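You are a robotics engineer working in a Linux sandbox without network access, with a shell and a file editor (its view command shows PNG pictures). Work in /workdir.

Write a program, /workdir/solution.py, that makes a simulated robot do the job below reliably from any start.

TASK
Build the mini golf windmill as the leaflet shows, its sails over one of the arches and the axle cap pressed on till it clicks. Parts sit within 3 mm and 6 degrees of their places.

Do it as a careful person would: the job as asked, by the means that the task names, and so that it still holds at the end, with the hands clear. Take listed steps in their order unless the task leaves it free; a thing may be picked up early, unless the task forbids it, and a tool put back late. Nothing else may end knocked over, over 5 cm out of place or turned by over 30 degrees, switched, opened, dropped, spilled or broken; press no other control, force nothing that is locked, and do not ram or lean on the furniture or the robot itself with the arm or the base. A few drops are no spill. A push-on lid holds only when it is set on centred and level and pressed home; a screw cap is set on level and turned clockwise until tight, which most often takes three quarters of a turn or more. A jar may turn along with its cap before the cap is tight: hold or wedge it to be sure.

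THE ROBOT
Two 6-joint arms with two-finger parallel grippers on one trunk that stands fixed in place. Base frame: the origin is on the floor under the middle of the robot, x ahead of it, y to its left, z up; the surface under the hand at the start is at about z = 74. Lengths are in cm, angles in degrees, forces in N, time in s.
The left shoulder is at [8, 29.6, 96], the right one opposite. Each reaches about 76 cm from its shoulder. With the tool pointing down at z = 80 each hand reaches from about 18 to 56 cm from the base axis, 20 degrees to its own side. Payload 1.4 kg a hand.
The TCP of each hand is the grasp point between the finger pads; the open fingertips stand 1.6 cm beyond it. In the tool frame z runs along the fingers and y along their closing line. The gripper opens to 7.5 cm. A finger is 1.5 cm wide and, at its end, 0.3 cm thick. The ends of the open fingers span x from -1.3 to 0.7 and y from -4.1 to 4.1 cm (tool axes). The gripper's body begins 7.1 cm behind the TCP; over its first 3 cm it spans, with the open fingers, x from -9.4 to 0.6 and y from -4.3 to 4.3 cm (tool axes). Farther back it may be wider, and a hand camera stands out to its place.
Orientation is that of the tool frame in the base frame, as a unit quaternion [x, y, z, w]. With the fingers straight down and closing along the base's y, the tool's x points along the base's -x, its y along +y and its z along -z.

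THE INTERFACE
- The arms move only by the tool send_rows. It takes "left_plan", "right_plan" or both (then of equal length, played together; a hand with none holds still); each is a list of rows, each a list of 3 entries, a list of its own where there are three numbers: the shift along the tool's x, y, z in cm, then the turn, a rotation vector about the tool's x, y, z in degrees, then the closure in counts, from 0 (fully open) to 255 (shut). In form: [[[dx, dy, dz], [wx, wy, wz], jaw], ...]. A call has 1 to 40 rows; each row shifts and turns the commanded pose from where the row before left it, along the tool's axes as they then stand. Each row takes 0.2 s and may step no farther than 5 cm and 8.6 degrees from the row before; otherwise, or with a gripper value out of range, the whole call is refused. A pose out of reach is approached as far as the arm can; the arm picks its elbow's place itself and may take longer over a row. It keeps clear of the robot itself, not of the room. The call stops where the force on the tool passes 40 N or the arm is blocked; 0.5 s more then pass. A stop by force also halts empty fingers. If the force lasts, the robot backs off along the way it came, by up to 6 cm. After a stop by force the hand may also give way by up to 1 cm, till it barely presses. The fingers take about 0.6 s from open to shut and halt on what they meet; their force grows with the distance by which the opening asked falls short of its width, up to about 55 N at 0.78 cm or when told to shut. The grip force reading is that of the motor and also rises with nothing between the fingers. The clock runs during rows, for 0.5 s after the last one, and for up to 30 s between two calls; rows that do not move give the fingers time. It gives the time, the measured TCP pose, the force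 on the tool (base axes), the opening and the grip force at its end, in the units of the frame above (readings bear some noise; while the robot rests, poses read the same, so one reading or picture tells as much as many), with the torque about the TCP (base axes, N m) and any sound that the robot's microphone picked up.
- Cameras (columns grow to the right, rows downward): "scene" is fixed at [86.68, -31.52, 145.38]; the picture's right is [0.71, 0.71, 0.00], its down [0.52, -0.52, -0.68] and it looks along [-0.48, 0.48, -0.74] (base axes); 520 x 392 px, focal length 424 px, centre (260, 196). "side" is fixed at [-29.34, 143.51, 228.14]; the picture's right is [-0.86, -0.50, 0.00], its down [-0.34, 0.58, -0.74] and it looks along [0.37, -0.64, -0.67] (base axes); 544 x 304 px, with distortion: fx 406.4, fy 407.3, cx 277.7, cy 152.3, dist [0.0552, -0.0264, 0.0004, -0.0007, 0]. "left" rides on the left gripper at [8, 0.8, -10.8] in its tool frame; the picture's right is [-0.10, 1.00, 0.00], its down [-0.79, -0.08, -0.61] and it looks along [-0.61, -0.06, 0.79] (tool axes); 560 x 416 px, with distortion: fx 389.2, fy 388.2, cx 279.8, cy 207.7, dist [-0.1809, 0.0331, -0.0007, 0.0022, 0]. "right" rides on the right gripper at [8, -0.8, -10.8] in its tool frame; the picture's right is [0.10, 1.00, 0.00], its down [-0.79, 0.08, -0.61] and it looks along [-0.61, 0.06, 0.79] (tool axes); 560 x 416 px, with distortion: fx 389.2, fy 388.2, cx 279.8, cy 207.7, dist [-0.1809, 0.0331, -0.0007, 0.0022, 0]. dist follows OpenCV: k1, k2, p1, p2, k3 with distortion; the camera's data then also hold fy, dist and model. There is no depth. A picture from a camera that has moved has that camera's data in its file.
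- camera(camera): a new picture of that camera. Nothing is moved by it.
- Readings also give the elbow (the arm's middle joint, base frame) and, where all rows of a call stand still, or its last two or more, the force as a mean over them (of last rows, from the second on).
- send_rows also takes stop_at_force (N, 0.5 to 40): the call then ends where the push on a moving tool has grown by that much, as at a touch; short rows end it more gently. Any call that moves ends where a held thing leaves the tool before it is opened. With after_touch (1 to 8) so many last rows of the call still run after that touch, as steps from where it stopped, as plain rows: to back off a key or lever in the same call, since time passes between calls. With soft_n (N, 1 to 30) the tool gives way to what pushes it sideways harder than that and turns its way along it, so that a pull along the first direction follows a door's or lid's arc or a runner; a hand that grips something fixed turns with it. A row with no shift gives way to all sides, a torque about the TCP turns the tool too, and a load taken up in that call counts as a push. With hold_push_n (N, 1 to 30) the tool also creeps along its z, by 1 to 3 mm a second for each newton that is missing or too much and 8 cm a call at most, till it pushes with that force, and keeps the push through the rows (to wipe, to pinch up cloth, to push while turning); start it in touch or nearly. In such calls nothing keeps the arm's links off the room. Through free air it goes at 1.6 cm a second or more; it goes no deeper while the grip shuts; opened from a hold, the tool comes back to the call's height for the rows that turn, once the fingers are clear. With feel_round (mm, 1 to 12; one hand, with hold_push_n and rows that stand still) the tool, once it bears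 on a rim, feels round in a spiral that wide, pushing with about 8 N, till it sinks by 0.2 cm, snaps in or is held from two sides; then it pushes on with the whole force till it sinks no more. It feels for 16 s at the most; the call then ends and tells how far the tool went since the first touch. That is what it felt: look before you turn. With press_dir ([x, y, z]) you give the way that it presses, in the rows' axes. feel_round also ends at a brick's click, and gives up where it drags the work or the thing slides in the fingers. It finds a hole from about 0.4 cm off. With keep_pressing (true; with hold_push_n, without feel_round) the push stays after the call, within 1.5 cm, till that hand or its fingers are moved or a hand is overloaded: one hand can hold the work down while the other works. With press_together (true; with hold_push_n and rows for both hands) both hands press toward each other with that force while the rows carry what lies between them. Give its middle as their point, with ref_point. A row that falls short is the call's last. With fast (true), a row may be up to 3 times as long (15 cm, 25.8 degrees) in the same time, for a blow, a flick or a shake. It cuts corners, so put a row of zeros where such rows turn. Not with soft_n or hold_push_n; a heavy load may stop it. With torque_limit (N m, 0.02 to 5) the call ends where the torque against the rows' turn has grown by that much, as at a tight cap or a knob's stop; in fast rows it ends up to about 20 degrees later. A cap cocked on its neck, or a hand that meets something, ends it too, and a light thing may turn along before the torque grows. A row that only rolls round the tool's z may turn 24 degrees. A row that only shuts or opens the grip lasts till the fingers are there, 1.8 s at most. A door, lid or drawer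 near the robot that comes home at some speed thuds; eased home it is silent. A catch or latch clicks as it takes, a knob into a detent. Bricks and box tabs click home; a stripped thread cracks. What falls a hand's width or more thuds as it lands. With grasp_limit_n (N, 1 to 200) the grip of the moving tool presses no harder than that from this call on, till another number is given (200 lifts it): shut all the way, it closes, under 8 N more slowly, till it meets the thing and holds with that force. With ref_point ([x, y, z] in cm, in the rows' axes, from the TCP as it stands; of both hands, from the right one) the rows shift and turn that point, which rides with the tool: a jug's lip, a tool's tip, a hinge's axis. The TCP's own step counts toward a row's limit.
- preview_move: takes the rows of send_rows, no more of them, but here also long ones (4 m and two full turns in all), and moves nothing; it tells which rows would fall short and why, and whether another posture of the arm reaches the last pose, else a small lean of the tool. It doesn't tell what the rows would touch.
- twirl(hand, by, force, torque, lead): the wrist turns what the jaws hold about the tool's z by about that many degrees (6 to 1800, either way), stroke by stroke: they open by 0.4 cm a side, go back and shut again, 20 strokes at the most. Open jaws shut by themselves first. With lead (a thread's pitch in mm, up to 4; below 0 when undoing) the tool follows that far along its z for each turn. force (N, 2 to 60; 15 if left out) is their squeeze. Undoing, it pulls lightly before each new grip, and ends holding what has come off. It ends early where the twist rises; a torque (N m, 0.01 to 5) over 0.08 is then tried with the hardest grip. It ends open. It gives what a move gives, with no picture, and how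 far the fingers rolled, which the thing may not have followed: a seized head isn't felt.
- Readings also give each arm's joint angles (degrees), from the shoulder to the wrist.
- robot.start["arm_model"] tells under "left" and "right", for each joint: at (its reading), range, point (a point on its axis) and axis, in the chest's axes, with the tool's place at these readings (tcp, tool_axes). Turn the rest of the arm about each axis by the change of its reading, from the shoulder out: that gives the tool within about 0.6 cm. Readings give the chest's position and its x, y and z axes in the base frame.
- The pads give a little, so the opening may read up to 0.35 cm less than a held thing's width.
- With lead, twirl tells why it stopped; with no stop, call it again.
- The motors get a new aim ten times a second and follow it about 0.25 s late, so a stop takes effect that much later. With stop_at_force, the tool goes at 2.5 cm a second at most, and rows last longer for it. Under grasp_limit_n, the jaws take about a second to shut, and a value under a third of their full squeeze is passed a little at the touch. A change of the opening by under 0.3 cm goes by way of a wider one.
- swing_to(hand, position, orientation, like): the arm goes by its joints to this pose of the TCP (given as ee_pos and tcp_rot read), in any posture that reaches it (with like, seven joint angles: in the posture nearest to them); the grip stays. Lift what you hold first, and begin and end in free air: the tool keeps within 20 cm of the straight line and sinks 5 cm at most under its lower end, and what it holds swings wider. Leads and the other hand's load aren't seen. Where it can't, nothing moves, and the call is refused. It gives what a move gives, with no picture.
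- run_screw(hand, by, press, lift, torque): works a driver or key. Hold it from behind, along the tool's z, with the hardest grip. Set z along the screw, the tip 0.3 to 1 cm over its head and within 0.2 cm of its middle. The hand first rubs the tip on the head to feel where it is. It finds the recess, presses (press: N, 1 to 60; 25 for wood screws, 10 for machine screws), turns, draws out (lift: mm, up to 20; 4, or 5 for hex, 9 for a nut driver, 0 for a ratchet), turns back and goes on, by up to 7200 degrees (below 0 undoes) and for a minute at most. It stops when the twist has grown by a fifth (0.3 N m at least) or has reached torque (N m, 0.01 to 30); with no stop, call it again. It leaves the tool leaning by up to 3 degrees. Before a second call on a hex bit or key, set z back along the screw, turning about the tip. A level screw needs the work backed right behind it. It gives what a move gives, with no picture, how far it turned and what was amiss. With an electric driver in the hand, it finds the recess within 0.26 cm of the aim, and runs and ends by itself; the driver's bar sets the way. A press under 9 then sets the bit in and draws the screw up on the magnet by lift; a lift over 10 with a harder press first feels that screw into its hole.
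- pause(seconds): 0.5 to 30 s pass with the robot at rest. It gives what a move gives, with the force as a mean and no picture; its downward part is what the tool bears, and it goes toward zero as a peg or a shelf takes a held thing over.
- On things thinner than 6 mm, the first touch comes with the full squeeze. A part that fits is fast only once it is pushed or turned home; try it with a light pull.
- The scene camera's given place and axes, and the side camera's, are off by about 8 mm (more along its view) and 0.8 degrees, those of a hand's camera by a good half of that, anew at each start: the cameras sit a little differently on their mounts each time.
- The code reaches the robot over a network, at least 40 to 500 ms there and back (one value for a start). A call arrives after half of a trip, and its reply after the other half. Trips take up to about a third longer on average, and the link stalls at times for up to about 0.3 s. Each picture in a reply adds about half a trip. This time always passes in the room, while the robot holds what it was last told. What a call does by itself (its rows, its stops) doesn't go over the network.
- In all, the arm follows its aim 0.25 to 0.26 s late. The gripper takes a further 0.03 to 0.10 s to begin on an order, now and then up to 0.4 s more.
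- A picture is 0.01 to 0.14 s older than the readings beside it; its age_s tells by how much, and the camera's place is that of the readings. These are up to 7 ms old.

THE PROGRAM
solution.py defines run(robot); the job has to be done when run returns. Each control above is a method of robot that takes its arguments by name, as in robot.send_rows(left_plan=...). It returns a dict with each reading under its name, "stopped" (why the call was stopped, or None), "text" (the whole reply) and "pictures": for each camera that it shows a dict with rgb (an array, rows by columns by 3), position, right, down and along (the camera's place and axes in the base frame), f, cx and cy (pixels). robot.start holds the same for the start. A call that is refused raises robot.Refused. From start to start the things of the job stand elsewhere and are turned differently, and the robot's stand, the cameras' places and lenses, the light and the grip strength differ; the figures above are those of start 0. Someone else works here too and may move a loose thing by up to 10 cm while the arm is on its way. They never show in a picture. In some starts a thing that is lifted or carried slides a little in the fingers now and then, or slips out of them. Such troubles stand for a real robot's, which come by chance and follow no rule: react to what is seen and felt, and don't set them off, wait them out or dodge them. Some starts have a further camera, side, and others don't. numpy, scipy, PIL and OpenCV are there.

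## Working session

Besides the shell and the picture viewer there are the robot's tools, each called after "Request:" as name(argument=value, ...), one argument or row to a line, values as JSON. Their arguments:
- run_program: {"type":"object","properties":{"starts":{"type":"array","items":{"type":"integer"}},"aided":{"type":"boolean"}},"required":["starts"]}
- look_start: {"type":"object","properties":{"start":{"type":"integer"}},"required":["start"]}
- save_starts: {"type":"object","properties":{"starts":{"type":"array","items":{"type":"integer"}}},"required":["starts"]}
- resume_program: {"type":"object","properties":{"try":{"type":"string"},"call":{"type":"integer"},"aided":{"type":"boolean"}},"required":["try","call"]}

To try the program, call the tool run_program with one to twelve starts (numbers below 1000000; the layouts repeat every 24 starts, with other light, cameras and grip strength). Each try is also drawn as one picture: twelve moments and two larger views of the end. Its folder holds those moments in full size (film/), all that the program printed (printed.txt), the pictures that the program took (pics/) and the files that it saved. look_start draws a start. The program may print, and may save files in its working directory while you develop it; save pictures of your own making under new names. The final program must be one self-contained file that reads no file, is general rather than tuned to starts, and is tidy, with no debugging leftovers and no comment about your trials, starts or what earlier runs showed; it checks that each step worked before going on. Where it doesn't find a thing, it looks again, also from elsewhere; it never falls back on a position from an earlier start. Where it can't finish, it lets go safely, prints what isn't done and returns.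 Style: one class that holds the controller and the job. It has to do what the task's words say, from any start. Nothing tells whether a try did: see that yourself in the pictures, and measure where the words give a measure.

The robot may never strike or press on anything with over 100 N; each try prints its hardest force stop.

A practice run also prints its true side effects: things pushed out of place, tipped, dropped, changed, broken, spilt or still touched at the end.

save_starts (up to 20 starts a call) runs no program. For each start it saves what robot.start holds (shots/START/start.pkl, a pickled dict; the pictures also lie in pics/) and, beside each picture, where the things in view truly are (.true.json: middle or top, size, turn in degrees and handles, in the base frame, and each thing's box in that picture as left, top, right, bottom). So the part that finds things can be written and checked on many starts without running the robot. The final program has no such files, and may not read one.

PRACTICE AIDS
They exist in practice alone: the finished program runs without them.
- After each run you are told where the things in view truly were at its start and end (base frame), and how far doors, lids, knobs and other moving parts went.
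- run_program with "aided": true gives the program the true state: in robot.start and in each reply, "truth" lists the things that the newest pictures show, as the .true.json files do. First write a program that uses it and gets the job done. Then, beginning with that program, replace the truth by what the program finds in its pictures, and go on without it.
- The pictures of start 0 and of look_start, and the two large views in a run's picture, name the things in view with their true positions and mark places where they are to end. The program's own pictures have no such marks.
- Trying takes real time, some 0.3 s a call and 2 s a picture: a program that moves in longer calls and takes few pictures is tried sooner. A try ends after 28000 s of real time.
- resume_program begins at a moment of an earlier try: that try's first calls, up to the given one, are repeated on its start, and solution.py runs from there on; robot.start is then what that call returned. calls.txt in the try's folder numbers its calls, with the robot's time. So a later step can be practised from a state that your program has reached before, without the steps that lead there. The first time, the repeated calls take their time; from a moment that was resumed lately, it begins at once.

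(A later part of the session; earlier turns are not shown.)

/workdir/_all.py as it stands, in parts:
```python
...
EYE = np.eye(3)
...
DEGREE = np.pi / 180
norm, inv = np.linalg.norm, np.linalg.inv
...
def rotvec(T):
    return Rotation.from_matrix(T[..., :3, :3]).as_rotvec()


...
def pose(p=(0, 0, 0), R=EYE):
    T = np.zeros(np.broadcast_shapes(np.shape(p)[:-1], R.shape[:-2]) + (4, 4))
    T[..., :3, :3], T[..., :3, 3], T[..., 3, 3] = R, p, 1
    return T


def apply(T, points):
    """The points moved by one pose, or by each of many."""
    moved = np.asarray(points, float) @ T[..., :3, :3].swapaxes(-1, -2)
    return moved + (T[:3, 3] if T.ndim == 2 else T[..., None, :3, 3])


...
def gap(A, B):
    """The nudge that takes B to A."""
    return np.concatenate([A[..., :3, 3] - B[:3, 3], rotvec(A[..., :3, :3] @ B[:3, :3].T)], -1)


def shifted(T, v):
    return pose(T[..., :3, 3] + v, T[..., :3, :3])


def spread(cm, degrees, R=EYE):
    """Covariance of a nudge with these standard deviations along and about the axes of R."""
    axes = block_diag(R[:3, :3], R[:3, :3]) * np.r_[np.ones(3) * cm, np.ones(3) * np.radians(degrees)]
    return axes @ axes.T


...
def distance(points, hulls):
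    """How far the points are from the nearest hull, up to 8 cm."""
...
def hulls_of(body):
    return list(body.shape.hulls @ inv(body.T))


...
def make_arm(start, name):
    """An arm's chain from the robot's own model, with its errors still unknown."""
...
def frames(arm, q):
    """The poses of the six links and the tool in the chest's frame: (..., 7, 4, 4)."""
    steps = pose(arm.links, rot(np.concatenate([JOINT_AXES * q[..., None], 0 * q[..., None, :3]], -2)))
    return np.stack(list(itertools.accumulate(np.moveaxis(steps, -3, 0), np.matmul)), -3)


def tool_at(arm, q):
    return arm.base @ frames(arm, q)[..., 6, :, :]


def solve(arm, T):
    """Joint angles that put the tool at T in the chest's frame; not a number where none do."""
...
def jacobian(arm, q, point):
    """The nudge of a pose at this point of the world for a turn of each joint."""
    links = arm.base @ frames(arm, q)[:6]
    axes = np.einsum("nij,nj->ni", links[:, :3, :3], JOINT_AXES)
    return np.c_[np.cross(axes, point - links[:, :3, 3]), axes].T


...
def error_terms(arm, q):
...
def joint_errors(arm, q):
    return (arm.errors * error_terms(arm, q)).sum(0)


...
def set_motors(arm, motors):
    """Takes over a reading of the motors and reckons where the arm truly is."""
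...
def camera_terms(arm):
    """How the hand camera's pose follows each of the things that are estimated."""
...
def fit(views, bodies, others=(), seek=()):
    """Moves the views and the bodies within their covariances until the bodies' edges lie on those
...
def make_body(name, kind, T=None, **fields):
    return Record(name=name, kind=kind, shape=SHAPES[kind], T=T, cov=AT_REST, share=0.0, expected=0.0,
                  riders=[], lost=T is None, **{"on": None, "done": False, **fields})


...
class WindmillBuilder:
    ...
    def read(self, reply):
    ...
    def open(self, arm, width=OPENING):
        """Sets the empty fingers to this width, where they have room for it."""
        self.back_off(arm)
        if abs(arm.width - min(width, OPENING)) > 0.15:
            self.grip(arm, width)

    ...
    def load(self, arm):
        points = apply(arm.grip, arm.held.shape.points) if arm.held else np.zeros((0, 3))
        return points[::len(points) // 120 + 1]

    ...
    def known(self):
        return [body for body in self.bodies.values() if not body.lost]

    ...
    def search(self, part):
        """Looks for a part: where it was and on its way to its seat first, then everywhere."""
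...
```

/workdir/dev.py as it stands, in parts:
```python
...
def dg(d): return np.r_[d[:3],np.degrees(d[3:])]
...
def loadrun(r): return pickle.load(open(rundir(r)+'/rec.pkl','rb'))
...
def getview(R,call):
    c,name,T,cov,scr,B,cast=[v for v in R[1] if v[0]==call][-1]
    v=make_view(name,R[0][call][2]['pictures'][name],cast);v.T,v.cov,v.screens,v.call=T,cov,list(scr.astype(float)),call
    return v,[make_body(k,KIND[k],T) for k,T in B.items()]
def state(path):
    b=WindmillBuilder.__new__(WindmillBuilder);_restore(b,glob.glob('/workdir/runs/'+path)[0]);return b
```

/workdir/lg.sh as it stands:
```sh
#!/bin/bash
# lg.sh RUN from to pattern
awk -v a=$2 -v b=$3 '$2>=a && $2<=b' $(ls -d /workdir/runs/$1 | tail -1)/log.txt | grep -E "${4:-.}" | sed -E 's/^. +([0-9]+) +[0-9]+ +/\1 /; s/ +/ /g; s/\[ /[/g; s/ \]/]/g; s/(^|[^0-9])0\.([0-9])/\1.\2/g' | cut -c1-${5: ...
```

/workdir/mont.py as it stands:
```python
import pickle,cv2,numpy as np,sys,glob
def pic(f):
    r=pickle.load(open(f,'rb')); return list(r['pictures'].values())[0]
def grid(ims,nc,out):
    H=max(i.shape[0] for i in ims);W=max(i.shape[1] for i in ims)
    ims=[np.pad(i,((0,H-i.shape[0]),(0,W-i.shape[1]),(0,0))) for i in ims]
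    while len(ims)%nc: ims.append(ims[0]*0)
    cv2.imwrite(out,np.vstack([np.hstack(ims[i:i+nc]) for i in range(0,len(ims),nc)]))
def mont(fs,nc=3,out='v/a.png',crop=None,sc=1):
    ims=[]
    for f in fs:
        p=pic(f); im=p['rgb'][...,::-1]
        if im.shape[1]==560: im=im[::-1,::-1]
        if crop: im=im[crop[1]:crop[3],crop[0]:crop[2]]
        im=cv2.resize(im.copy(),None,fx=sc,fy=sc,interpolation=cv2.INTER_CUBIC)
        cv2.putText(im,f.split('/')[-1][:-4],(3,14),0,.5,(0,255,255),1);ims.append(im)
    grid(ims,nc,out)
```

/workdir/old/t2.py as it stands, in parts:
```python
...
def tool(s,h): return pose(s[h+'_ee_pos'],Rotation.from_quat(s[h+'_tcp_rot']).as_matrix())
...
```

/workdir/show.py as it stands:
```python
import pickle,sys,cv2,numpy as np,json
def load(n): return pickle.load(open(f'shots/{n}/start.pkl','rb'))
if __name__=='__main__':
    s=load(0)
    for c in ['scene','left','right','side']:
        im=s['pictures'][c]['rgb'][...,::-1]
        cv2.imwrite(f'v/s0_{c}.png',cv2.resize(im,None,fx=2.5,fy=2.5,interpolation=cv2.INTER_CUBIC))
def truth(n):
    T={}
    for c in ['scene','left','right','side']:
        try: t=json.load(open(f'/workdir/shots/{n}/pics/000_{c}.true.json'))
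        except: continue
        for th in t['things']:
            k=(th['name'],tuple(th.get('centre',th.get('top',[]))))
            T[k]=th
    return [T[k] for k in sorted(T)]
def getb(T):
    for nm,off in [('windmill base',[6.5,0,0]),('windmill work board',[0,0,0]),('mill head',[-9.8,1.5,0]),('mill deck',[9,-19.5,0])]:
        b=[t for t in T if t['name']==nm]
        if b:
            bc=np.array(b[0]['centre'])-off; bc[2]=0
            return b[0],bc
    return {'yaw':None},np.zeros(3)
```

View /workdir/v/a.png

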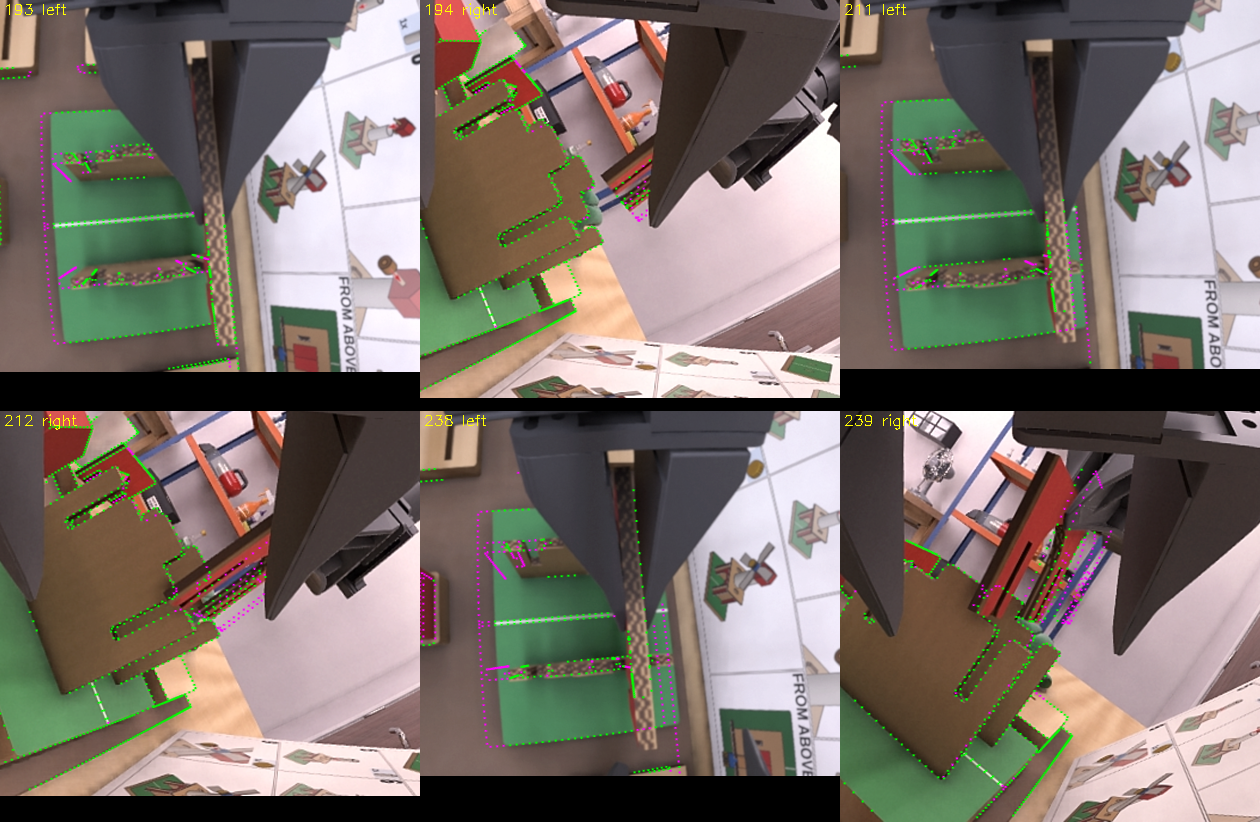

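```bash
cd /workdir && cat > t22.py <<'EOF'
exec(open('dev.py').read())
R=loadrun('028_start72');b=state('028_start72/state_first_arched_wall.pkl');arm=b.arms['left']
print(arm.errors/DEGREE);print(np.sqrt(np.diag(arm.cov))[:24].reshape(4,6)/DEGREE);print(error_terms(arm,arm.motors)[1])
v,B=getview(R,193);T0=arm.tool@arm.mount;terms=camera_terms(arm);cov=terms@arm.cov@terms.T+spread(.025,.09)
print('prior sd',dg(np.sqrt(np.diag(cov))))
for k in (0,.3,.6,1):
    v.T,v.cov=T0,cov+spread(k+1e-3,k*1.5+1e-3)
    B=[make_body(x.name,x.kind,x.T) for x in b.known() if x is not arm.held]
    fit([v],B,seek=[v]);print(k,v.share,v.expected,dg(gap(v.T,T0)),'joints',np.linalg.solve(jacobian(arm,arm.q,T0[:3,3]),gap(v.T,T0))/DEGREE)
EOF
python3 t22.py; ./lg.sh 028_start72 186 212 'send left' 120 | head -8
cat > looks.py <<'EOF'
import re,glob,sys,numpy as np
for f in sorted(sum((glob.glob('runs/%s/log.txt'%a) for a in sys.argv[1:]),[])):
    out=[]
    for l in open(f):
        m=re.search(r'look (left|right) ([\d.]+) of (\d+) \[(.*?)\] #(\d+)',l)
        if m and int(m[5])>45:
            d=np.array(m[4].split(),float)
            if np.linalg.norm(d[:3])>.6 or np.linalg.norm(d[3:])>1.5 or float(m[2])<.8: out.append('%s%s %s/%s %.1f/%.1f'%(m[5],m[1][0],m[2][1:],m[3],np.linalg.norm(d[:3]),np.linalg.norm(d[3:])))
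    print(f[5:-8],len(out),' | '.join(out[:7]))
EOF
python3 looks.py '026*' '028*'
```

```text
[[ 0.08 -0.43  0.75 -4.32 -0.93  2.59]
 [ 0.    0.06  0.04  0.21  0.08  0.  ]
 [ 0.   -0.03  0.05  0.07  0.4   0.  ]
 [-0.   -0.    0.   -0.   -0.    0.01]]
[[0.86 0.69 0.79 0.3  0.14 0.16]
 [0.3  0.03 0.12 0.19 0.28 0.3 ]
 [0.5  0.49 0.49 0.11 0.13 0.5 ]
 [0.1  0.1  0.1  0.1  0.1  0.1 ]]
[ 0.   12.73  5.33  0.31 -0.33 -0.  ]
prior sd [0.09 0.1  0.13 0.18 0.25 0.18]
0 0.5812015077095769 466.59705882101156 [ 0.1   0.03 -0.15 -0.08 -0.12 -0.03] joints [ 0.05  0.42 -0.42 -0.11  0.08  0.07]
0.3 0.8983891027120254 477.5808874929524 [-0.58  0.11 -0.17 -0.23 -0.06 -0.19] joints [ 0.02 -3.4   7.06 -3.67  0.26  0.17]
0.6 0.90156744245134 477.56377365463874 [-0.64  0.12 -0.17 -0.26 -0.16 -0.19] joints [ 0.03 -3.81  7.85 -4.15  0.28  0.18]
1 0.8981377937385634 477.55224478219293 [-0.66  0.13 -0.17 -0.28 -0.21 -0.2 ] joints [ 0.04 -4.    8.24 -4.39  0.29  0.19]
186 send left 2 lag [0. .18 -.13 -.09 .3 -.28] F [3. 1. 1.6] w .59 None
187 send left 9 lag [-.04 -.03 -.51 .74 .31 -.26] F [.3 -.1 -2.2] w .59 None
189 send left 14 lag [-.02 .41 .04 -.22 -.59 -.4] F [-1.2 .8 .4] w .59 None
195 send left 1 lag [-.02 .36 .18 .5 -.46 -.56] F [-1. 0. 1.4] w .59 None
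196 send left 1 lag [0. .41 -.44 .3 -.37 -.46] F [-5.1 .3 -.7] w .59 None
197 send left 1 lag [-.03 .07 .19 -.23 -.34 -.64] F [-5.4 1. .1] w .59 None
198 send left 1 lag [-.05 .49 -.42 -.17 -.41 -.71] F [-2.3 .4 2.4] w .59 None
199 send left 1 lag [-.03 -.05 .47 -.83 -.44 -.72] F [-4.1 .6 -.7] w .59 None
026_start73 12 617l .33/400 0.1/0.3 | 618r .61/325 0.0/0.0 | 620l .42/450 0.1/0.3 | 621r .64/338 0.0/0.0 | 626l .35/405 0.1/0.2 | 627r .70/401 0.0/0.1 | 629l .37/429 0.1/0.3
026_start76 0 
026_start79 0 
026_start83 5 455l .67/59 0.2/0.4 | 462l .79/57 0.1/0.1 | 470l .72/57 0.0/0.1 | 477l .74/57 0.0/0.1 | 491l .69/39 0.1/0.1
026_start84 5 569l .71/786 0.0/0.2 | 573l .56/917 0.0/0.1 | 687l .07/242 0.0/0.1 | 831l .71/430 0.1/0.4 | 832r .61/369 0.1/0.2
026_start88 1 643r .41/397 0.2/0.2
028_start72 49 193l .68/464 0.1/0.5 | 201l .57/487 0.0/0.3 | 211l .56/457 0.1/0.6 | 219l .55/442 0.0/0.2 | 224l .57/457 0.1/0.2 | 233l .52/468 0.3/0.8 | 238l .53/473 0.3/0.6
028_start74 2 788r .79/194 0.0/0.1 | 828r .65/308 0.0/0.2
028_start75 4 551r .78/273 0.1/0.3 | 558r .67/209 0.1/0.3 | 837l .73/528 0.1/0.1 | 838r .71/739 0.1/0.2
028_start87 4 707l .74/449 0.0/0.1 | 708r .33/275 0.1/0.2 | 719r .78/591 0.0/0.1 | 723r .76/519 0.1/0.2
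```

```bash
cd /workdir && cat > t23.py <<'EOF'
exec(open('dev.py').read())
R=loadrun('028_start72');b=state('028_start72/state_first_arched_wall.pkl');arm=b.arms['left']
print(arm.links[:,[0,2]].T, arm.base[:3,3]+[49,9,74], rotvec(arm.base)/DEGREE, dg(gap(arm.mount,arm.told_mount)))
for c in (174,181,192,200,210,218,232):
    r=R[0][c][2];T=pose(r['left_ee_pos'],Rotation.from_quat(r['left_tcp_rot']).as_matrix())
    v,B=getview(R,c+1);T0=v.T;v.cov=spread(.6,1);B=[x for x in B if x.name!='first arched wall'];B[1].cov=spread(.002,.005)
    fit([v],B,seek=[v]);m=solve(arm,inv(arm.chest)@T);P=tool_at(arm,m+joint_errors(arm,m))@arm.mount
    print(c,r['left_joint angles'],m/DEGREE,'%.2f'%v.share,dg(gap(v.T,P)))
EOF
python3 t23.py; grep "look left" runs/028_start72/log.txt | head -24 | cut -c14-90
```

```text
[[ 6.    2.    0.   -6.    0.    0.    4.4 ]
 [ 0.    0.   26.4  24.5   7.41  0.   16.63]] [-1.24 -0.66 96.08] [-0.33 -1.09  0.21] [-0.22 -0.01  0.34 -0.22  0.16  0.2 ]
174 [-16.6, 43.4, 0.0, 84.9, 65.2, 61.2, 72.9] [ 16.57  43.45  84.83  65.32  28.87 -72.94] 0.97 [-0.18 -0.05  0.03  0.07 -0.49 -0.18]
181 [-16.7, 46.0, 0.0, 87.1, 60.4, 60.6, 73.3] [ 16.66  45.99  87.05  60.4   29.36 -73.26] 0.97 [-0.11 -0.1   0.04  0.14 -0.29 -0.19]
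192 [8.9, 62.0, 0.0, 33.6, 73.5, 59.8, 101.9] [  -8.91   61.94   33.59   73.49   30.19 -101.96] 0.90 [-0.66  0.15 -0.17 -0.37 -0.21 -0.12]
200 [8.8, 64.6, 0.0, 32.3, 74.3, 59.8, 102.0] [  -8.87   64.17   33.16   73.72   30.14 -102.13] 0.92 [-0.7   0.04 -0.17 -0.08 -0.09 -0.23]
210 [9.4, 64.2, 0.0, 34.6, 71.9, 60.6, 102.9] [  -9.46   64.22   34.48   71.96   29.35 -102.92] 0.95 [-0.46  0.27 -0.15 -0.31  0.04  0.09]
218 [10.1, 64.9, 0.0, 33.2, 72.2, 60.6, 103.0] [ -10.1    64.79   33.46   72.03   29.28 -103.06] 0.94 [-0.48  0.25 -0.11 -0.31  0.05 -0.01]
232 [11.1, 68.8, 0.0, 22.1, 80.4, 62.5, 104.0] [ -11.15   68.36   22.91   79.9    27.51 -104.07] 0.93 [-1.1   0.24 -0.47  0.    0.19  0.09]
look left 0.95 of 612 [-0.24  0.4  -0.88  1.47 -4.71 -1.8 ] #15
look left 0.95 of 569 [-0.17  0.02  0.01 -0.11 -0.73 -0.01] #19
look left 0.97 of 453 [-0.19 -0.32  0.03 -0.03 -0.15 -0.34] #23
look left 0.96 of 506 [-0.09 -0.01  0.12 -0.03  0.12  0.22] #27
look left 0.88 of 294 [ 0.02  0.01 -0.13 -0.35 -0.04 -0.29] #53
look left 0.86 of 373 [ 0.01 -0.02  0.01 -0.02 -0.04 -0.01] #62
look left 0.97 of 279 [-0.03  0.03  0.17  0.48 -0.01 -0.1 ] #73
look left 0.96 of 302 [-0.07 -0.14 -0.01  0.14 -0.03 -0.35] #82
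look left 0.98 of 315 [-0.05 -0.05 -0.09  0.07 -0.16 -0.  ] #91
look left 0.97 of 324 [-0.02 -0.02 -0.01  0.06 -0.13 -0.03] #96
look left 0.99 of 328 [-0.01 -0.02  0.02  0.07 -0.14 -0.02] #101
look left 0.97 of 242 [-0.16 -0.09 -0.08  0.04  0.15 -0.1 ] #107
look left 0.93 of 198 [ 0.01 -0.08  0.01 -0.12 -0.03  0.15] #116
look left 0.88 of 250 [-0.03  0.06 -0.03  0.04 -0.02  0.25] #125
look left 0.91 of 484 [-0.01  0.04 -0.03  0.06 -0.02  0.04] #136
look left 0.91 of 492 [-0.02  0.01 -0.02  0.02 -0.09 -0.11] #145
look left 0.91 of 505 [-0.04 -0.01 -0.   -0.02 -0.02 -0.08] #150
look left 0.93 of 502 [ 0.02  0.04 -0.02  0.02 -0.1  -0.06] #155
look left 0.92 of 505 [-0.01  0.04  0.03  0.02 -0.03  0.01] #160
look left 0.92 of 424 [-0.02  0.02 -0.08  0.03  0.15 -0.11] #166
look left 0.96 of 651 [-0.18 -0.07 -0.14  0.1  -0.5  -0.32] #175
look left 0.95 of 546 [-0.03 -0.03  0.   -0.01  0.   -0.03] #182
look left 0.68 of 464 [-0.03 -0.07 -0.11  0.04 -0.51 -0.16] #193
look left 0.57 of 487 [-0.   -0.02 -0.02  0.11 -0.22 -0.05] #201
```

```bash
cd /workdir && cat > t24.py <<'EOF'
exec(open('dev.py').read())
D=[]
for d in sorted(glob.glob('runs/02[68]*')):
    R=loadrun(d[5:]);b=state(d[5:]+'/state_second_plain_wall_done.pkl')
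    for side in('left','right'):
        arm=b.arms[side];last=np.zeros(6);L=[]
        for vv in R[1]:
            if vv[1]!=side: continue
            c=vv[0];k=c
            while side+'_ee_pos' not in R[0][k][2] or R[0][k][0]=='camera': k-=1
            r=R[0][k][2];m=solve(arm,inv(arm.chest)@pose(r[side+'_ee_pos'],Rotation.from_quat(r[side+'_tcp_rot']).as_matrix()))
            if norm(m-last)<12*DEGREE: continue
            v,B=getview(R,c);v.cov=spread(.5,1)
            for x in B: x.cov=spread(.002,.005) if x.name=='board' else spread(.06,.4)
            hand=[tool_at(a,m)[:3,3] for a in [arm]]
            O=[x for x in B if x.name=='stand' or (x.name not in('board','base') and r[side+'_width']<7 and r[side+'_finger_force']>3 and distance(np.array(hand),hulls_of(x))[0]<3)]
            fit([v],[x for x in B if not any(x is o for o in O)],O,seek=[v])
            if v.share>.85 and v.expected>150: L.append((c,m,v.T,v.cov));last=m
        arm.held=None;D.append((d,arm,L));print(d,side,len(L),end=';',flush=True)
pickle.dump(D,open('armdata.pkl','wb'))
EOF
time python3 t24.py
```

```text
runs/026_start73 left 18;runs/026_start73 right 31;runs/026_start76 left 26;runs/026_start76 right 17;runs/026_start79 left 18;runs/026_start79 right 26;runs/026_start83 left 17;runs/026_start83 right 22;runs/026_start84 left 34;runs/026_start84 right 17;runs/026_start88 left 21;runs/026_start88 right 16;runs/028_start72 left 15;runs/028_start72 right 9;runs/028_start74 left 21;runs/028_start74 right 26;runs/028_start75 left 27;runs/028_start75 right 15;runs/028_start87 left 17;runs/028_start87 right 25;
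real	1m7.420s
user	1m53.698s
sys	0m0.998s
```

```bash
cd /workdir && cat > t25.py <<'EOF'
exec(open('dev.py').read())
from scipy.optimize import minimize
from scipy.linalg import cho_factor,cho_solve,cholesky,solve_triangular
D=pickle.load(open('armdata.pkl','rb'));P=[]
for d,arm,L in D:
    H={};r=[];N=[];Q=np.array([l[1] for l in L])
    def add(k,v): H.setdefault(k,[]).append(v)
    for c,m,T,cov in L:
        arm.errors[3]=0;arm.motors=m;set_motors(arm,m);t=camera_terms(arm);C=arm.tool@arm.mount
        r.append(gap(T,C)+t[:,:18]@arm.errors[:3].ravel());N.append(cov)
        J=t[:,:6]*DEGREE;e=error_terms(arm,m)
        add('off',J);add('sagA',(J*e[1])[:,:3]);add('sagW',(J*e[1])[:,3:]);add('play',J*e[2]);add('restA',J[:,:3]);add('restW',J[:,3:])
        add('baseP',t[:,24:27]);add('baseR',t[:,27:30]*DEGREE);add('mountP',t[:,30:33]);add('mountR',t[:,33:]*DEGREE)
        add('sin1',np.hstack([J*np.sin(m),J*np.cos(m)]));add('sin2',np.hstack([J*np.sin(2*m),J*np.cos(2*m)]))
        F=arm.base@frames(arm,m);add('link',np.hstack([np.r_[F[i,:3,:3],0*EYE] for i in range(5)]))
        add('twist',np.hstack([np.r_[np.cross(F[i,:3,:3].T,C[:3,3]-F[i+1,:3,3]).T,F[i,:3,:3]] for i in range(5)])*DEGREE)
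        add('restP',np.eye(6)[:,:3])
    K={k:np.vstack(v)@np.vstack(v).T for k,v in H.items()};cor=np.kron(np.exp(-norm(Q[:,None]-Q,axis=2)/(25*DEGREE)),np.ones((6,6)))
    for k in('restA','restW','restP'):K[k]=K[k]*cor
    K['nP']=np.diag(np.tile([1,1,1,0,0,0.],len(L)));K['nR']=np.diag(np.tile([0,0,0,1,1,1.],len(L)))*DEGREE**2
    P.append((np.concatenate(r),K,block_diag(*N),d[5:]+arm.name[0],[l[0] for l in L]))
s0=dict(off=2,sagA=.3,sagW=.3,play=.5,restA=.1,restW=.1,baseP=1,baseR=.8,mountP=.15,mountR=.3,sin1=.01,sin2=.01,link=.003,twist=.01,restP=.003,nP=.025,nR=.09);keys=list(s0)
def nll(x):
    f=0;g=np.zeros(len(x))
    for r,K,N,*_ in P:
        C=N+sum(np.exp(2*a)*K[k] for a,k in zip(x,keys));Ci=inv(C);al=Ci@r;f+=.5*(r@al+np.linalg.slogdet(C)[1]);W=Ci-np.outer(al,al)
        g+=[np.exp(2*a)*(W*K[k]).sum() for a,k in zip(x,keys)]
    return f,g
def worst(x):
    o=[]
    for r,K,N,d,cs in P:
        Lc=cholesky(N+sum(np.exp(2*a)*K[k] for a,k in zip(x,keys)),lower=True);z=solve_triangular(Lc,r,lower=True).reshape(-1,6)
        o+=[(round(z[i]@z[i]),d,c,round(norm((Lc[6*i:6*i+6,6*i:6*i+6]@z[i])[:3]),2)) for i,c in enumerate(cs) if i>3]
    print(*['%d %s %d %.2f;'%t for t in sorted(o)[::-1][:5]],'rms',np.sqrt(np.mean([t[3]**2 for t in o])))
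x0=np.log(list(s0.values()));print(nll(x0)[0]);worst(x0)
o=minimize(nll,np.maximum(x0,np.log(.08)),jac=True,method='L-BFGS-B',options=dict(maxiter=40));print(o.fun,{k:float(np.exp(a).round(3)) for k,a in zip(keys,o.x)});worst(o.x)
EOF
time python3 t25.py
```

```text
-8507.5951757356
67 028_start72l 233 0.79; 27 028_start72l 193 0.63; 20 028_start72l 175 0.38; 15 026_start79r 287 0.45; 12 028_start75l 827 0.21; rms 0.17185293699166948
-8921.808723071601 {'off': 1.475, 'sagA': 0.033, 'sagW': 0.233, 'play': 0.149, 'restA': 0.073, 'restW': 0.014, 'baseP': 0.13, 'baseR': 0.129, 'mountP': 0.041, 'mountR': 0.116, 'sin1': 0.055, 'sin2': 0.046, 'link': 0.041, 'twist': 0.065, 'restP': 0.03, 'nP': 0.007, 'nR': 0.061}
100 028_start72l 233 0.71; 33 028_start72l 175 0.27; 22 028_start72l 193 0.49; 21 026_start88r 698 0.21; 21 026_start84l 662 0.24; rms 0.1621864293639344
real	0m3.964s
user	0m6.688s
sys	0m0.174s
```

```bash
cd /workdir && python3 - <<'EOF'
s=open('t25.py').read()
s=s.replace("r.append(gap(T,C)+t[:,:18]@arm.errors[:3].ravel())","r.append(gap(T,C)+t[:,:18]@arm.errors[:3].ravel()+t[:,24:30]@gb+t[:,33:]@gap(arm.mount,arm.told_mount)[3:])")
s=s.replace("    H={};","    O=getb(truth(int(d.split('start')[1])%24))[1]+[0,0,74];gb=gap(arm.base,shifted(arm.chest,-O))\n    H={};")
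s=s.replace("add('baseP',t[:,24:27]);add('baseR',t[:,27:30]*DEGREE)","add('baseP',t[:,24:26]);add('baseZ',t[:,26:27]);add('baseR',t[:,27:29]*DEGREE)").replace("baseP=1,","baseP=1,baseZ=.5,")
s=s.replace("    P.append((","    HH[d[5:]+arm.name[0]]=({k:np.vstack(v) for k,v in H.items()},dg(gb),arm.errors[0]/DEGREE)\n    P.append((").replace("P=[]","P=[];HH={}")
s+='''
for r,K,N,d,cs in P[::1]:
    x=x0;al=np.linalg.solve(N+sum(np.exp(2*a)*K[k] for a,k in zip(x,keys)),r);H,gb,e=HH[d]
    v={k:np.exp(2*a)*H[k].T@al for a,k in zip(x,keys) if k in H}
    print(d[9:],'ekf',gb[:5].round(1),e[1:4].round(1),'batch',*[v[k].round(1) for k in('baseP','baseZ','baseR')],v['off'][1:4].round(1),v['sagA'][1:],v['sagW'][:2],v['play'][3:5])
'''
open('t26.py','w').write(s)
EOF
python3 t26.py | sed -E 's/ +/ /g; s/\[ /[/g; s/(^|[^0-9])0\.([0-9])/\1.\2/g'
```

```text
-8478.16820356938
69 028_start72l 233 .80; 27 028_start72l 193 .61; 23 028_start72l 175 .38; 18 028_start87l 75 .51; 14 026_start79r 287 .46; rms .17460352382625152
-8750.496190936743 {'off': 1.468, 'sagA': .03, 'sagW': .23, 'play': .151, 'restA': .074, 'restW': .005, 'baseP': .698, 'baseZ': .319, 'baseR': .625, 'mountP': .044, 'mountR': .318, 'sin1': .062, 'sin2': .044, 'link': .034, 'twist': .063, 'restP': .031, 'nP': .004, 'nR': .06}
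95 028_start72l 233 .70; 35 028_start72l 175 .33; 23 028_start87l 75 .48; 21 028_start72l 193 .49; 21 026_start84l 662 .24; rms .1682893394578157
73l ekf [1. -.2 -.5 .1 -.8] [-.7 1. .8] batch [.5 -.2] [-.3] [-.1 -1. ] [.1 .3 .8] [.03 .02] [.2 .11] [.14 .12]
73r ekf [.9 -0. -.5 -.2 -.9] [-.1 .4 2.2] batch [1.2 -.1] [-.5] [-.2 -.7] [-.2 .6 2.3] [.04 -0. ] [.19 .07] [.11 .13]
76l ekf [.1 -.1 -.6 -.2 -1. ] [-1. .5 -.1] batch [-.1 -.1] [-.3] [-.3 -1.1] [.2 .1 -0. ] [.06 -.02] [-.07 .09] [.29 .17]
76r ekf [-.4 -.1 -.3 -.2 -.4] [-.7 .6 -1.6] batch [-.7 -.3] [-.1] [-.1 -.3] [-.2 -0. -1.6] [.03 -.02] [.29 .08] [.09 .23]
79l ekf [.2 .1 -.7 .1 -.9] [-.6 0. .3] batch [.3 .2] [-.4] [-.1 -1.1] [-.1 .7 .4] [.08 -.09] [.42 .01] [-0. .17]
79r ekf [.2 .2 -.1 .1 -1.2] [-.2 .9 -.9] batch [-0. .1] [-.1] [-.1 -.9] [-.3 .7 -.8] [.05 .04] [.19 .24] [-.04 .11]
83l ekf [.7 .3 -.4 .2 -1.1] [.4 .6 .5] batch [.5 .2] [-.3] [-0. -1.1] [.4 .6 .6] [.02 0. ] [.07 .08] [.25 .17]
83r ekf [-0. .1 -.4 -.4 -1.1] [.5 -.3 -.6] batch [-0. -0.] [-.3] [-.3 -1. ] [.2 .4 -.7] [.05 -.01] [.17 -.01] [.17 .18]
84l ekf [-1.4 -.3 -.2 -.3 -1.2] [0. .2 -2.3] batch [-.8 -.4] [-.2] [-.2 -1.2] [.2 .3 -2.3] [.05 0. ] [.2 .04] [.04 .09]
84r ekf [1.1 -.3 -.2 0. -1.2] [1. .2 1.1] batch [.6 -.5] [-.4] [-.3 -1. ] [.4 -0. 1.2] [.04 .01] [.26 .08] [.15 .13]
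88l ekf [-.8 0. -.1 -.3 -.5] [-1. .4 -2.4] batch [-.8 0. ] [.2] [-.3 -.7] [-.4 .6 -2.6] [.05 .04] [-.04 .14] [.15 .23]
88r ekf [.8 .1 -.5 -.1 -.9] [-.5 .8 1. ] batch [.5 -0. ] [-.2] [-.1 -.6] [-.1 .6 .8] [.04 -.05] [.13 .2 ] [.13 .07]
72l ekf [-1.1 -.6 -.2 -.2 -1. ] [-.9 .5 -3.9] batch [-1.7 -.6] [-.6] [-.2 -.9] [.1 -.7 -2.5] [.04 -.08] [.2 .05] [.24 .05]
72r ekf [-.7 .2 -.1 .1 -.5] [-.4 .6 -2.6] batch [-1.1 .2] [.2] [.1 -.5] [.5 .3 -2.7] [-.01 -.03] [.12 .09] [.07 .27]
74l ekf [-.7 -0. -.3 .2 -.8] [-.7 .7 -2.8] batch [-.6 -.2] [-.3] [0. -.7] [-.7 1.1 -2.4] [.08 -.1 ] [.14 .15] [.17 .09]
74r ekf [.2 0. -.1 -.1 -.6] [.1 0. -.8] batch [0. -.1] [-.2] [-.2 -.3] [-.9 .5 -.3] [.08 -.02] [.23 .03] [.07 .1 ]
75l ekf [.9 -.2 -.3 -.2 -1. ] [-.4 .5 1.3] batch [.9 -.2] [-.3] [-.2 -1. ] [-0. .5 1.5] [.04 .08] [.12 .04] [.05 .22]
75r ekf [.9 .6 -.3 -.2 -.8] [-1. 1.7 .2] batch [.4 .5] [-.1] [-0. -.9] [.3 .8 .2] [.02 -.02] [.17 .17] [.17 .22]
87l ekf [2.8 .5 -.9 .3 -.8] [-1.2 1.5 4.7] batch [2.7 .2] [-.9] [.1 -.6] [-.5 1.2 5.1] [.04 -.06] [.15 -.02] [.71 .2 ]
87r ekf [.9 .1 -.2 -.1 -1. ] [.5 .4 1.2] batch [1. 0.] [-.4] [-.2 -.6] [-.4 .8 1.6] [.06 -.02] [.05 .06] [.22 .1 ]
```

```bash
cd /workdir && python3 - <<'EOF'
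s=open('t26.py').read()
s=s[:s.index('\nfor r,K,N,d,cs in P[::1]')]
s=s.replace("        add('restP'","""        p=arm.tool[:3,3];lev=np.r_[np.cross(EYE,C[:3,3]-p).T,EYE]
        add('offR',lev@J[3:]);add('worldR',lev*DEGREE);add('affine',np.kron((p-[0,0,15])/30,np.eye(6)[:,:3]))
        for i in range(6):add('link%d'%i,np.r_[F[i,:3,:3],0*EYE])
        add('gear',J*m)
        add('restP'""")
s=s.replace("nP=.025","offR=.01,worldR=.01,affine=.003,gear=.01,link0=.003,link1=.003,link2=.003,link3=.003,link4=.003,link5=.003,nP=.025").replace("np.log(.08)","np.log(.3)").replace("maxiter=40","maxiter=100")
s+='''
V=[]
for r,K,N,d,cs in P[::1]:
    x=o.x;al=np.linalg.solve(N+sum(np.exp(2*a)*K[k] for a,k in zip(x,keys)),r);H,gb,e=HH[d]
    V.append({k:np.exp(2*a)*H[k].T@al for a,k in zip(x,keys) if k in H})
for k in V[0]:
    a=np.array([v[k] for v in V])
    if abs(a).max()>.1 and 'rest' not in k:print(k,a.mean(0),a.std(0))
A=np.array([np.r_[v['off'],1] for v in V]);Y=np.array([np.r_[v['baseP'],v['baseZ']] for v in V]);print(np.linalg.lstsq(A,Y)[0].T)
'''
open('t27.py','w').write(s)
EOF
python3 t27.py | sed -E 's/ +/ /g; s/\[ /[/g; s/(^|[^0-9])0\.([0-9])/\1.\2/g'
```

```text
-8478.587628772268
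69 028_start72l 233 .80; 27 028_start72l 193 .61; 22 028_start72l 175 .38; 18 028_start87l 75 .51; 14 026_start79r 287 .46; rms .174620467564108
-8755.980520986697 {'off': 1.469, 'sagA': .029, 'sagW': .216, 'play': .153, 'restA': .074, 'restW': .002, 'baseP': .696, 'baseZ': .307, 'baseR': .615, 'mountP': .006, 'mountR': .318, 'sin1': .004, 'sin2': .043, 'link': .002, 'twist': .066, 'restP': .028, 'offR': .002, 'worldR': .006, 'affine': .042, 'gear': .051, 'link0': .07, 'link1': .004, 'link2': .038, 'link3': .002, 'link4': .03, 'link5': .043, 'nP': .011, 'nR': .06}
92 028_start72l 233 .68; 35 028_start72l 175 .32; 22 028_start87l 75 .48; 22 026_start84l 662 .24; 20 028_start74r 474 .12; rms .16709314271745346
off [.05 .27 .3 -.11 .13 .97] [.33 .36 .45 1.93 1.35 2.34]
sagW [.17 .1 0. ] [.08 .07 0. ]
play [0. 0. 0. .11 .13 0. ] [0. 0. 0. .08 .05 0. ]
baseP [.14 -.06] [.94 .25]
baseZ [-.22] [.18]
baseR [-.12 -.79] [.13 .27]
mountR [.01 -.06 -.01] [.32 .26 .3 ]
twist [-0. 0. 0. -.02 0. -0. -.02 -0. .01 0. -0. .02 0. -.01 0. ] [.04 0. 0. .05 0. .03 .04 0. .03 0. .01 .02 0. .04 0. ]
link0 [-.04 0. -.01] [.04 .02 .01]
[[-.05 .05 .48 .42 0. 0. .03]
 [-.47 .02 .04 -0. .23 -.06 -.03]
 [-.51 .05 .12 -.11 .14 0. -.28]]
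```

```bash
cd /workdir && python3 - <<'EOF'
s=open('t26.py').read()
s=s[:s.index('x0=np.log')]
s+='''
s0.update({'off': 1.468, 'sagA': .03, 'sagW': .23, 'play': .151, 'restA': .074, 'restW': .005, 'baseP': .698, 'baseZ': .319, 'baseR': .625, 'mountP': .044, 'mountR': .318, 'sin1': .062, 'sin2': .044, 'link': .034, 'twist': .063, 'restP': .031, 'nP': .004, 'nR': .06})
for (r,K,N,d,cs),(_,arm,L) in zip(P,D):
    C=N+sum(a*a*K[k] for k,a in s0.items());keep=np.repeat([l[1][2]>60*DEGREE for l in L],6)
    res=(r-(C-N)[:,keep]@np.linalg.solve(C[keep][:,keep],r[keep])).reshape(-1,6)
    for l,e in zip(L,res):
        if l[1][2]<48*DEGREE or d.endswith('72l'):print(d[9:],l[0],(l[1]/DEGREE).round(),dg(e),dg(np.sqrt(np.diag(l[3])))[[0,2,4]])
'''
open('t28.py','w').write(s)
EOF
python3 t28.py | sed -E 's/ +/ /g; s/\[ /[/g; s/(^|[^0-9])0\.([0-9])/\1.\2/g'
```

```text
76l 199 [-11. 60. 38. 67. 34. -104.] [-.07 .06 .02 -.09 -.04 .02] [.1 .03 .17]
76l 245 [-11. 62. 47. 57. 35. -103.] [-.05 -.11 -.03 -.07 .21 -.08] [.09 .03 .17]
76l 300 [-23. 52. 44. 65. 39. 60.] [.05 -0. .1 .13 -.04 .09] [.09 .07 .11]
79l 74 [-47. 63. 39. 47. -28. -39.] [-.05 -.01 -.05 .03 .2 -0. ] [.07 .09 .22]
79r 224 [13. 61. 41. 52. -61. -65.] [-.14 -.03 .07 -.33 .26 -.41] [.1 .09 .21]
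79r 299 [20. 50. 47. 65. -40. -64.] [-.03 -.03 .04 -.05 -.03 -.21] [.08 .05 .08]
88l 195 [-10. 59. 37. 71. 27. -97.] [-.03 -.11 -.05 .09 .08 .08] [.1 .03 .16]
88l 267 [-18. 53. 41. 74. 39. 70.] [-0. -.01 .03 -.02 -.06 -.06] [.09 .06 .1 ]
88r 388 [39. 60. 38. 40. 5. 5.] [.07 .11 -.02 .04 .27 .19] [.07 .08 .18]
72l 15 [2. 27. 91. 54. 24. -55.] [.09 -.04 .04 .04 .16 .07] [.06 .04 .12]
72l 19 [0. 15. 106. 62. 34. -79.] [0. .01 .03 -.02 .02 .03] [.08 .05 .13]
72l 23 [30. 11. 116. 51. 31. -84.] [.05 -.16 .02 .3 .08 0. ] [.07 .04 .12]
72l 27 [27. 25. 111. 26. 42. -65.] [.12 -.12 .18 .21 .38 .1 ] [.05 .06 .13]
72l 53 [-5. 33. 92. 20. -1. -5.] [.1 .12 -.06 -.27 .03 -.22] [.07 .07 .2 ]
72l 73 [-30. 46. 72. 29. -17. -26.] [-.01 .03 .03 .04 .03 -.09] [.09 .11 .3 ]
72l 116 [3. 40. 75. 38. 2. -0.] [-.01 -.22 .03 .31 .05 .39] [.1 .08 .27]
72l 136 [-20. 45. 71. 39. -8. -20.] [-.03 .02 -.02 -.04 -.07 -.01] [.08 .07 .22]
72l 175 [17. 43. 85. 65. 29. -73.] [-.06 .05 -.02 -.11 -.14 -.05] [.03 .02 .07]
72l 193 [-9. 62. 34. 73. 30. -102.] [-.43 .09 -.21 -.22 -.1 -.01] [.1 .03 .18]
72l 233 [-11. 68. 23. 80. 28. -104.] [-.87 .1 -.53 .34 .19 .22] [.09 .03 .18]
72l 252 [-20. 11. 100. 44. 42. -82.] [.09 .03 .02 -.05 .13 .03] [.1 .05 .15]
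72l 265 [-21. 20. 98. 49. 41. -92.] [.02 -.02 .02 .04 .03 .01] [.08 .06 .13]
72l 410 [30. 29. 92. 68. 31. -102.] [-.12 .02 -0. -.05 -.22 0. ] [.07 .04 .13]
72l 414 [27. 44. 78. 53. 44. -77.] [.08 .1 .02 -.18 .17 -.05] [.07 .07 .14]
75l 198 [-22. 50. 48. 59. 42. 57.] [.05 .08 -.01 -.03 -.1 -.03] [.1 .08 .12]
```

```bash
cd /workdir && python3 - <<'EOF'
s=open('t28.py').read()
s=s[:s.index('    for l,e in zip(L,res)')]
s+='''    al=np.linalg.solve(C[keep][:,keep],r[keep]);H=HH[d][0];v={k:s0[k]**2*H[k][keep].T@al for k in H}
    for l,e in zip(L,res):
        m=l[1];F=frames(arm,m)[6];c=np.r_[v['baseP'],v['baseZ']]
        J=jacobian(arm,m,apply(arm.base,F[:3,3]));J[:3]/=100;out=[]
        for w,lam in((1,.01),(1,.02),(1,.04)):
            dq=J.T@np.linalg.solve(J@J.T+lam**2*np.eye(6),np.r_[c/100,0,0,0]);out.append((frames(arm,m+dq)[6][:3,3]-F[:3,3]-c)[[0,2]])
        if abs(np.array(out)).max()>.3 or m[2]<40*DEGREE:print(d[9:],l[0],round(m[2]/DEGREE),c[[0,2]].round(1),'res',e[[0,2]],*out)
'''
open('t29.py','w').write(s)
EOF
python3 t29.py | sed -E 's/ +/ /g; s/\[ /[/g; s/(^|[^0-9])0\.([0-9])/\1.\2/g' | head -30; python3 -c "
exec(open('dev.py').read())
for n in (0,1,2,3):print(make_arm(load(n),'left').links[6])
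for n in ('028_start87','028_start72'):print(make_arm(loadrun(n)[0][0][2],'left').links[6])"
```

```text
76l 199 38 [-.1 -.2] res [-.07 .02] [-0. 0.] [.01 .01] [.05 .02]
79l 74 39 [.3 -.3] res [-.05 -.05] [-.01 -0. ] [-.01 -0. ] [-.01 -0. ]
88l 195 37 [-.7 .2] res [-.03 -.05] [-.04 -.01] [.05 .02] [.25 .09]
88r 388 38 [.5 -.1] res [.07 -.02] [-.02 -.02] [-.04 -.02] [-.09 -.04]
72l 193 34 [-1.4 .1] res [-.43 -.21] [-.34 -.1 ] [0. .01] [.56 .2 ]
72l 233 23 [-1.4 .1] res [-.87 -.53] [-.88 -.27] [.32 .12] [.92 .3 ]
[ 4.4  -0.01 16.63]
[ 4.4   0.01 16.63]
[ 4.41  0.01 16.63]
[ 4.41  0.   16.62]
[ 4.4   0.   16.63]
[ 4.4   0.   16.63]
```

```bash
cd /workdir && python3 - <<'EOF'
s=open('t26.py').read()
s=s[:s.index('x0=np.log')]
s=s.replace("add('off',J)","add('off',J-JR*DEGREE)").replace("    H={};","    a0=make_arm(loadrun(d[5:])[0][0][2],arm.name);qr=a0.motors if sys.argv[1]=='start' else np.radians([float(sys.argv[1])*arm.side,10,90,80,0,0]);JR=jacobian(a0,qr,tool_at(a0,qr)[:3,3]);JR[3:]=0\n    H={};")
s+='''
s0.update({'off': 1.468, 'sagA': .03, 'sagW': .23, 'play': .151, 'restA': .074, 'restW': .005, 'baseP': .698, 'baseZ': .319, 'baseR': .625, 'mountP': .044, 'mountR': .318, 'sin1': .062, 'sin2': .044, 'link': .034, 'twist': .063, 'restP': .031, 'nP': .004, 'nR': .06})
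o=minimize(nll,np.log(list(s0.values())),jac=True,method='L-BFGS-B',options=dict(maxiter=30));print(o.fun,{k:float(np.exp(a).round(3)) for k,a in zip(keys,o.x) if k[:3] in('off','bas')})
'''
open('t30.py','w').write(s)
EOF
for a in start 0 -20 20; do python3 t30.py $a; done
```

```text
-8767.391983944954 {'off': 1.464, 'baseP': 0.359, 'baseZ': 0.492, 'baseR': 0.619}
-8822.113293721435 {'off': 1.467, 'baseP': 0.028, 'baseZ': 0.482, 'baseR': 0.617}
-8787.424756573 {'off': 1.462, 'baseP': 0.21, 'baseZ': 0.474, 'baseR': 0.618}
-8777.688725337292 {'off': 1.465, 'baseP': 0.279, 'baseZ': 0.466, 'baseR': 0.617}
```

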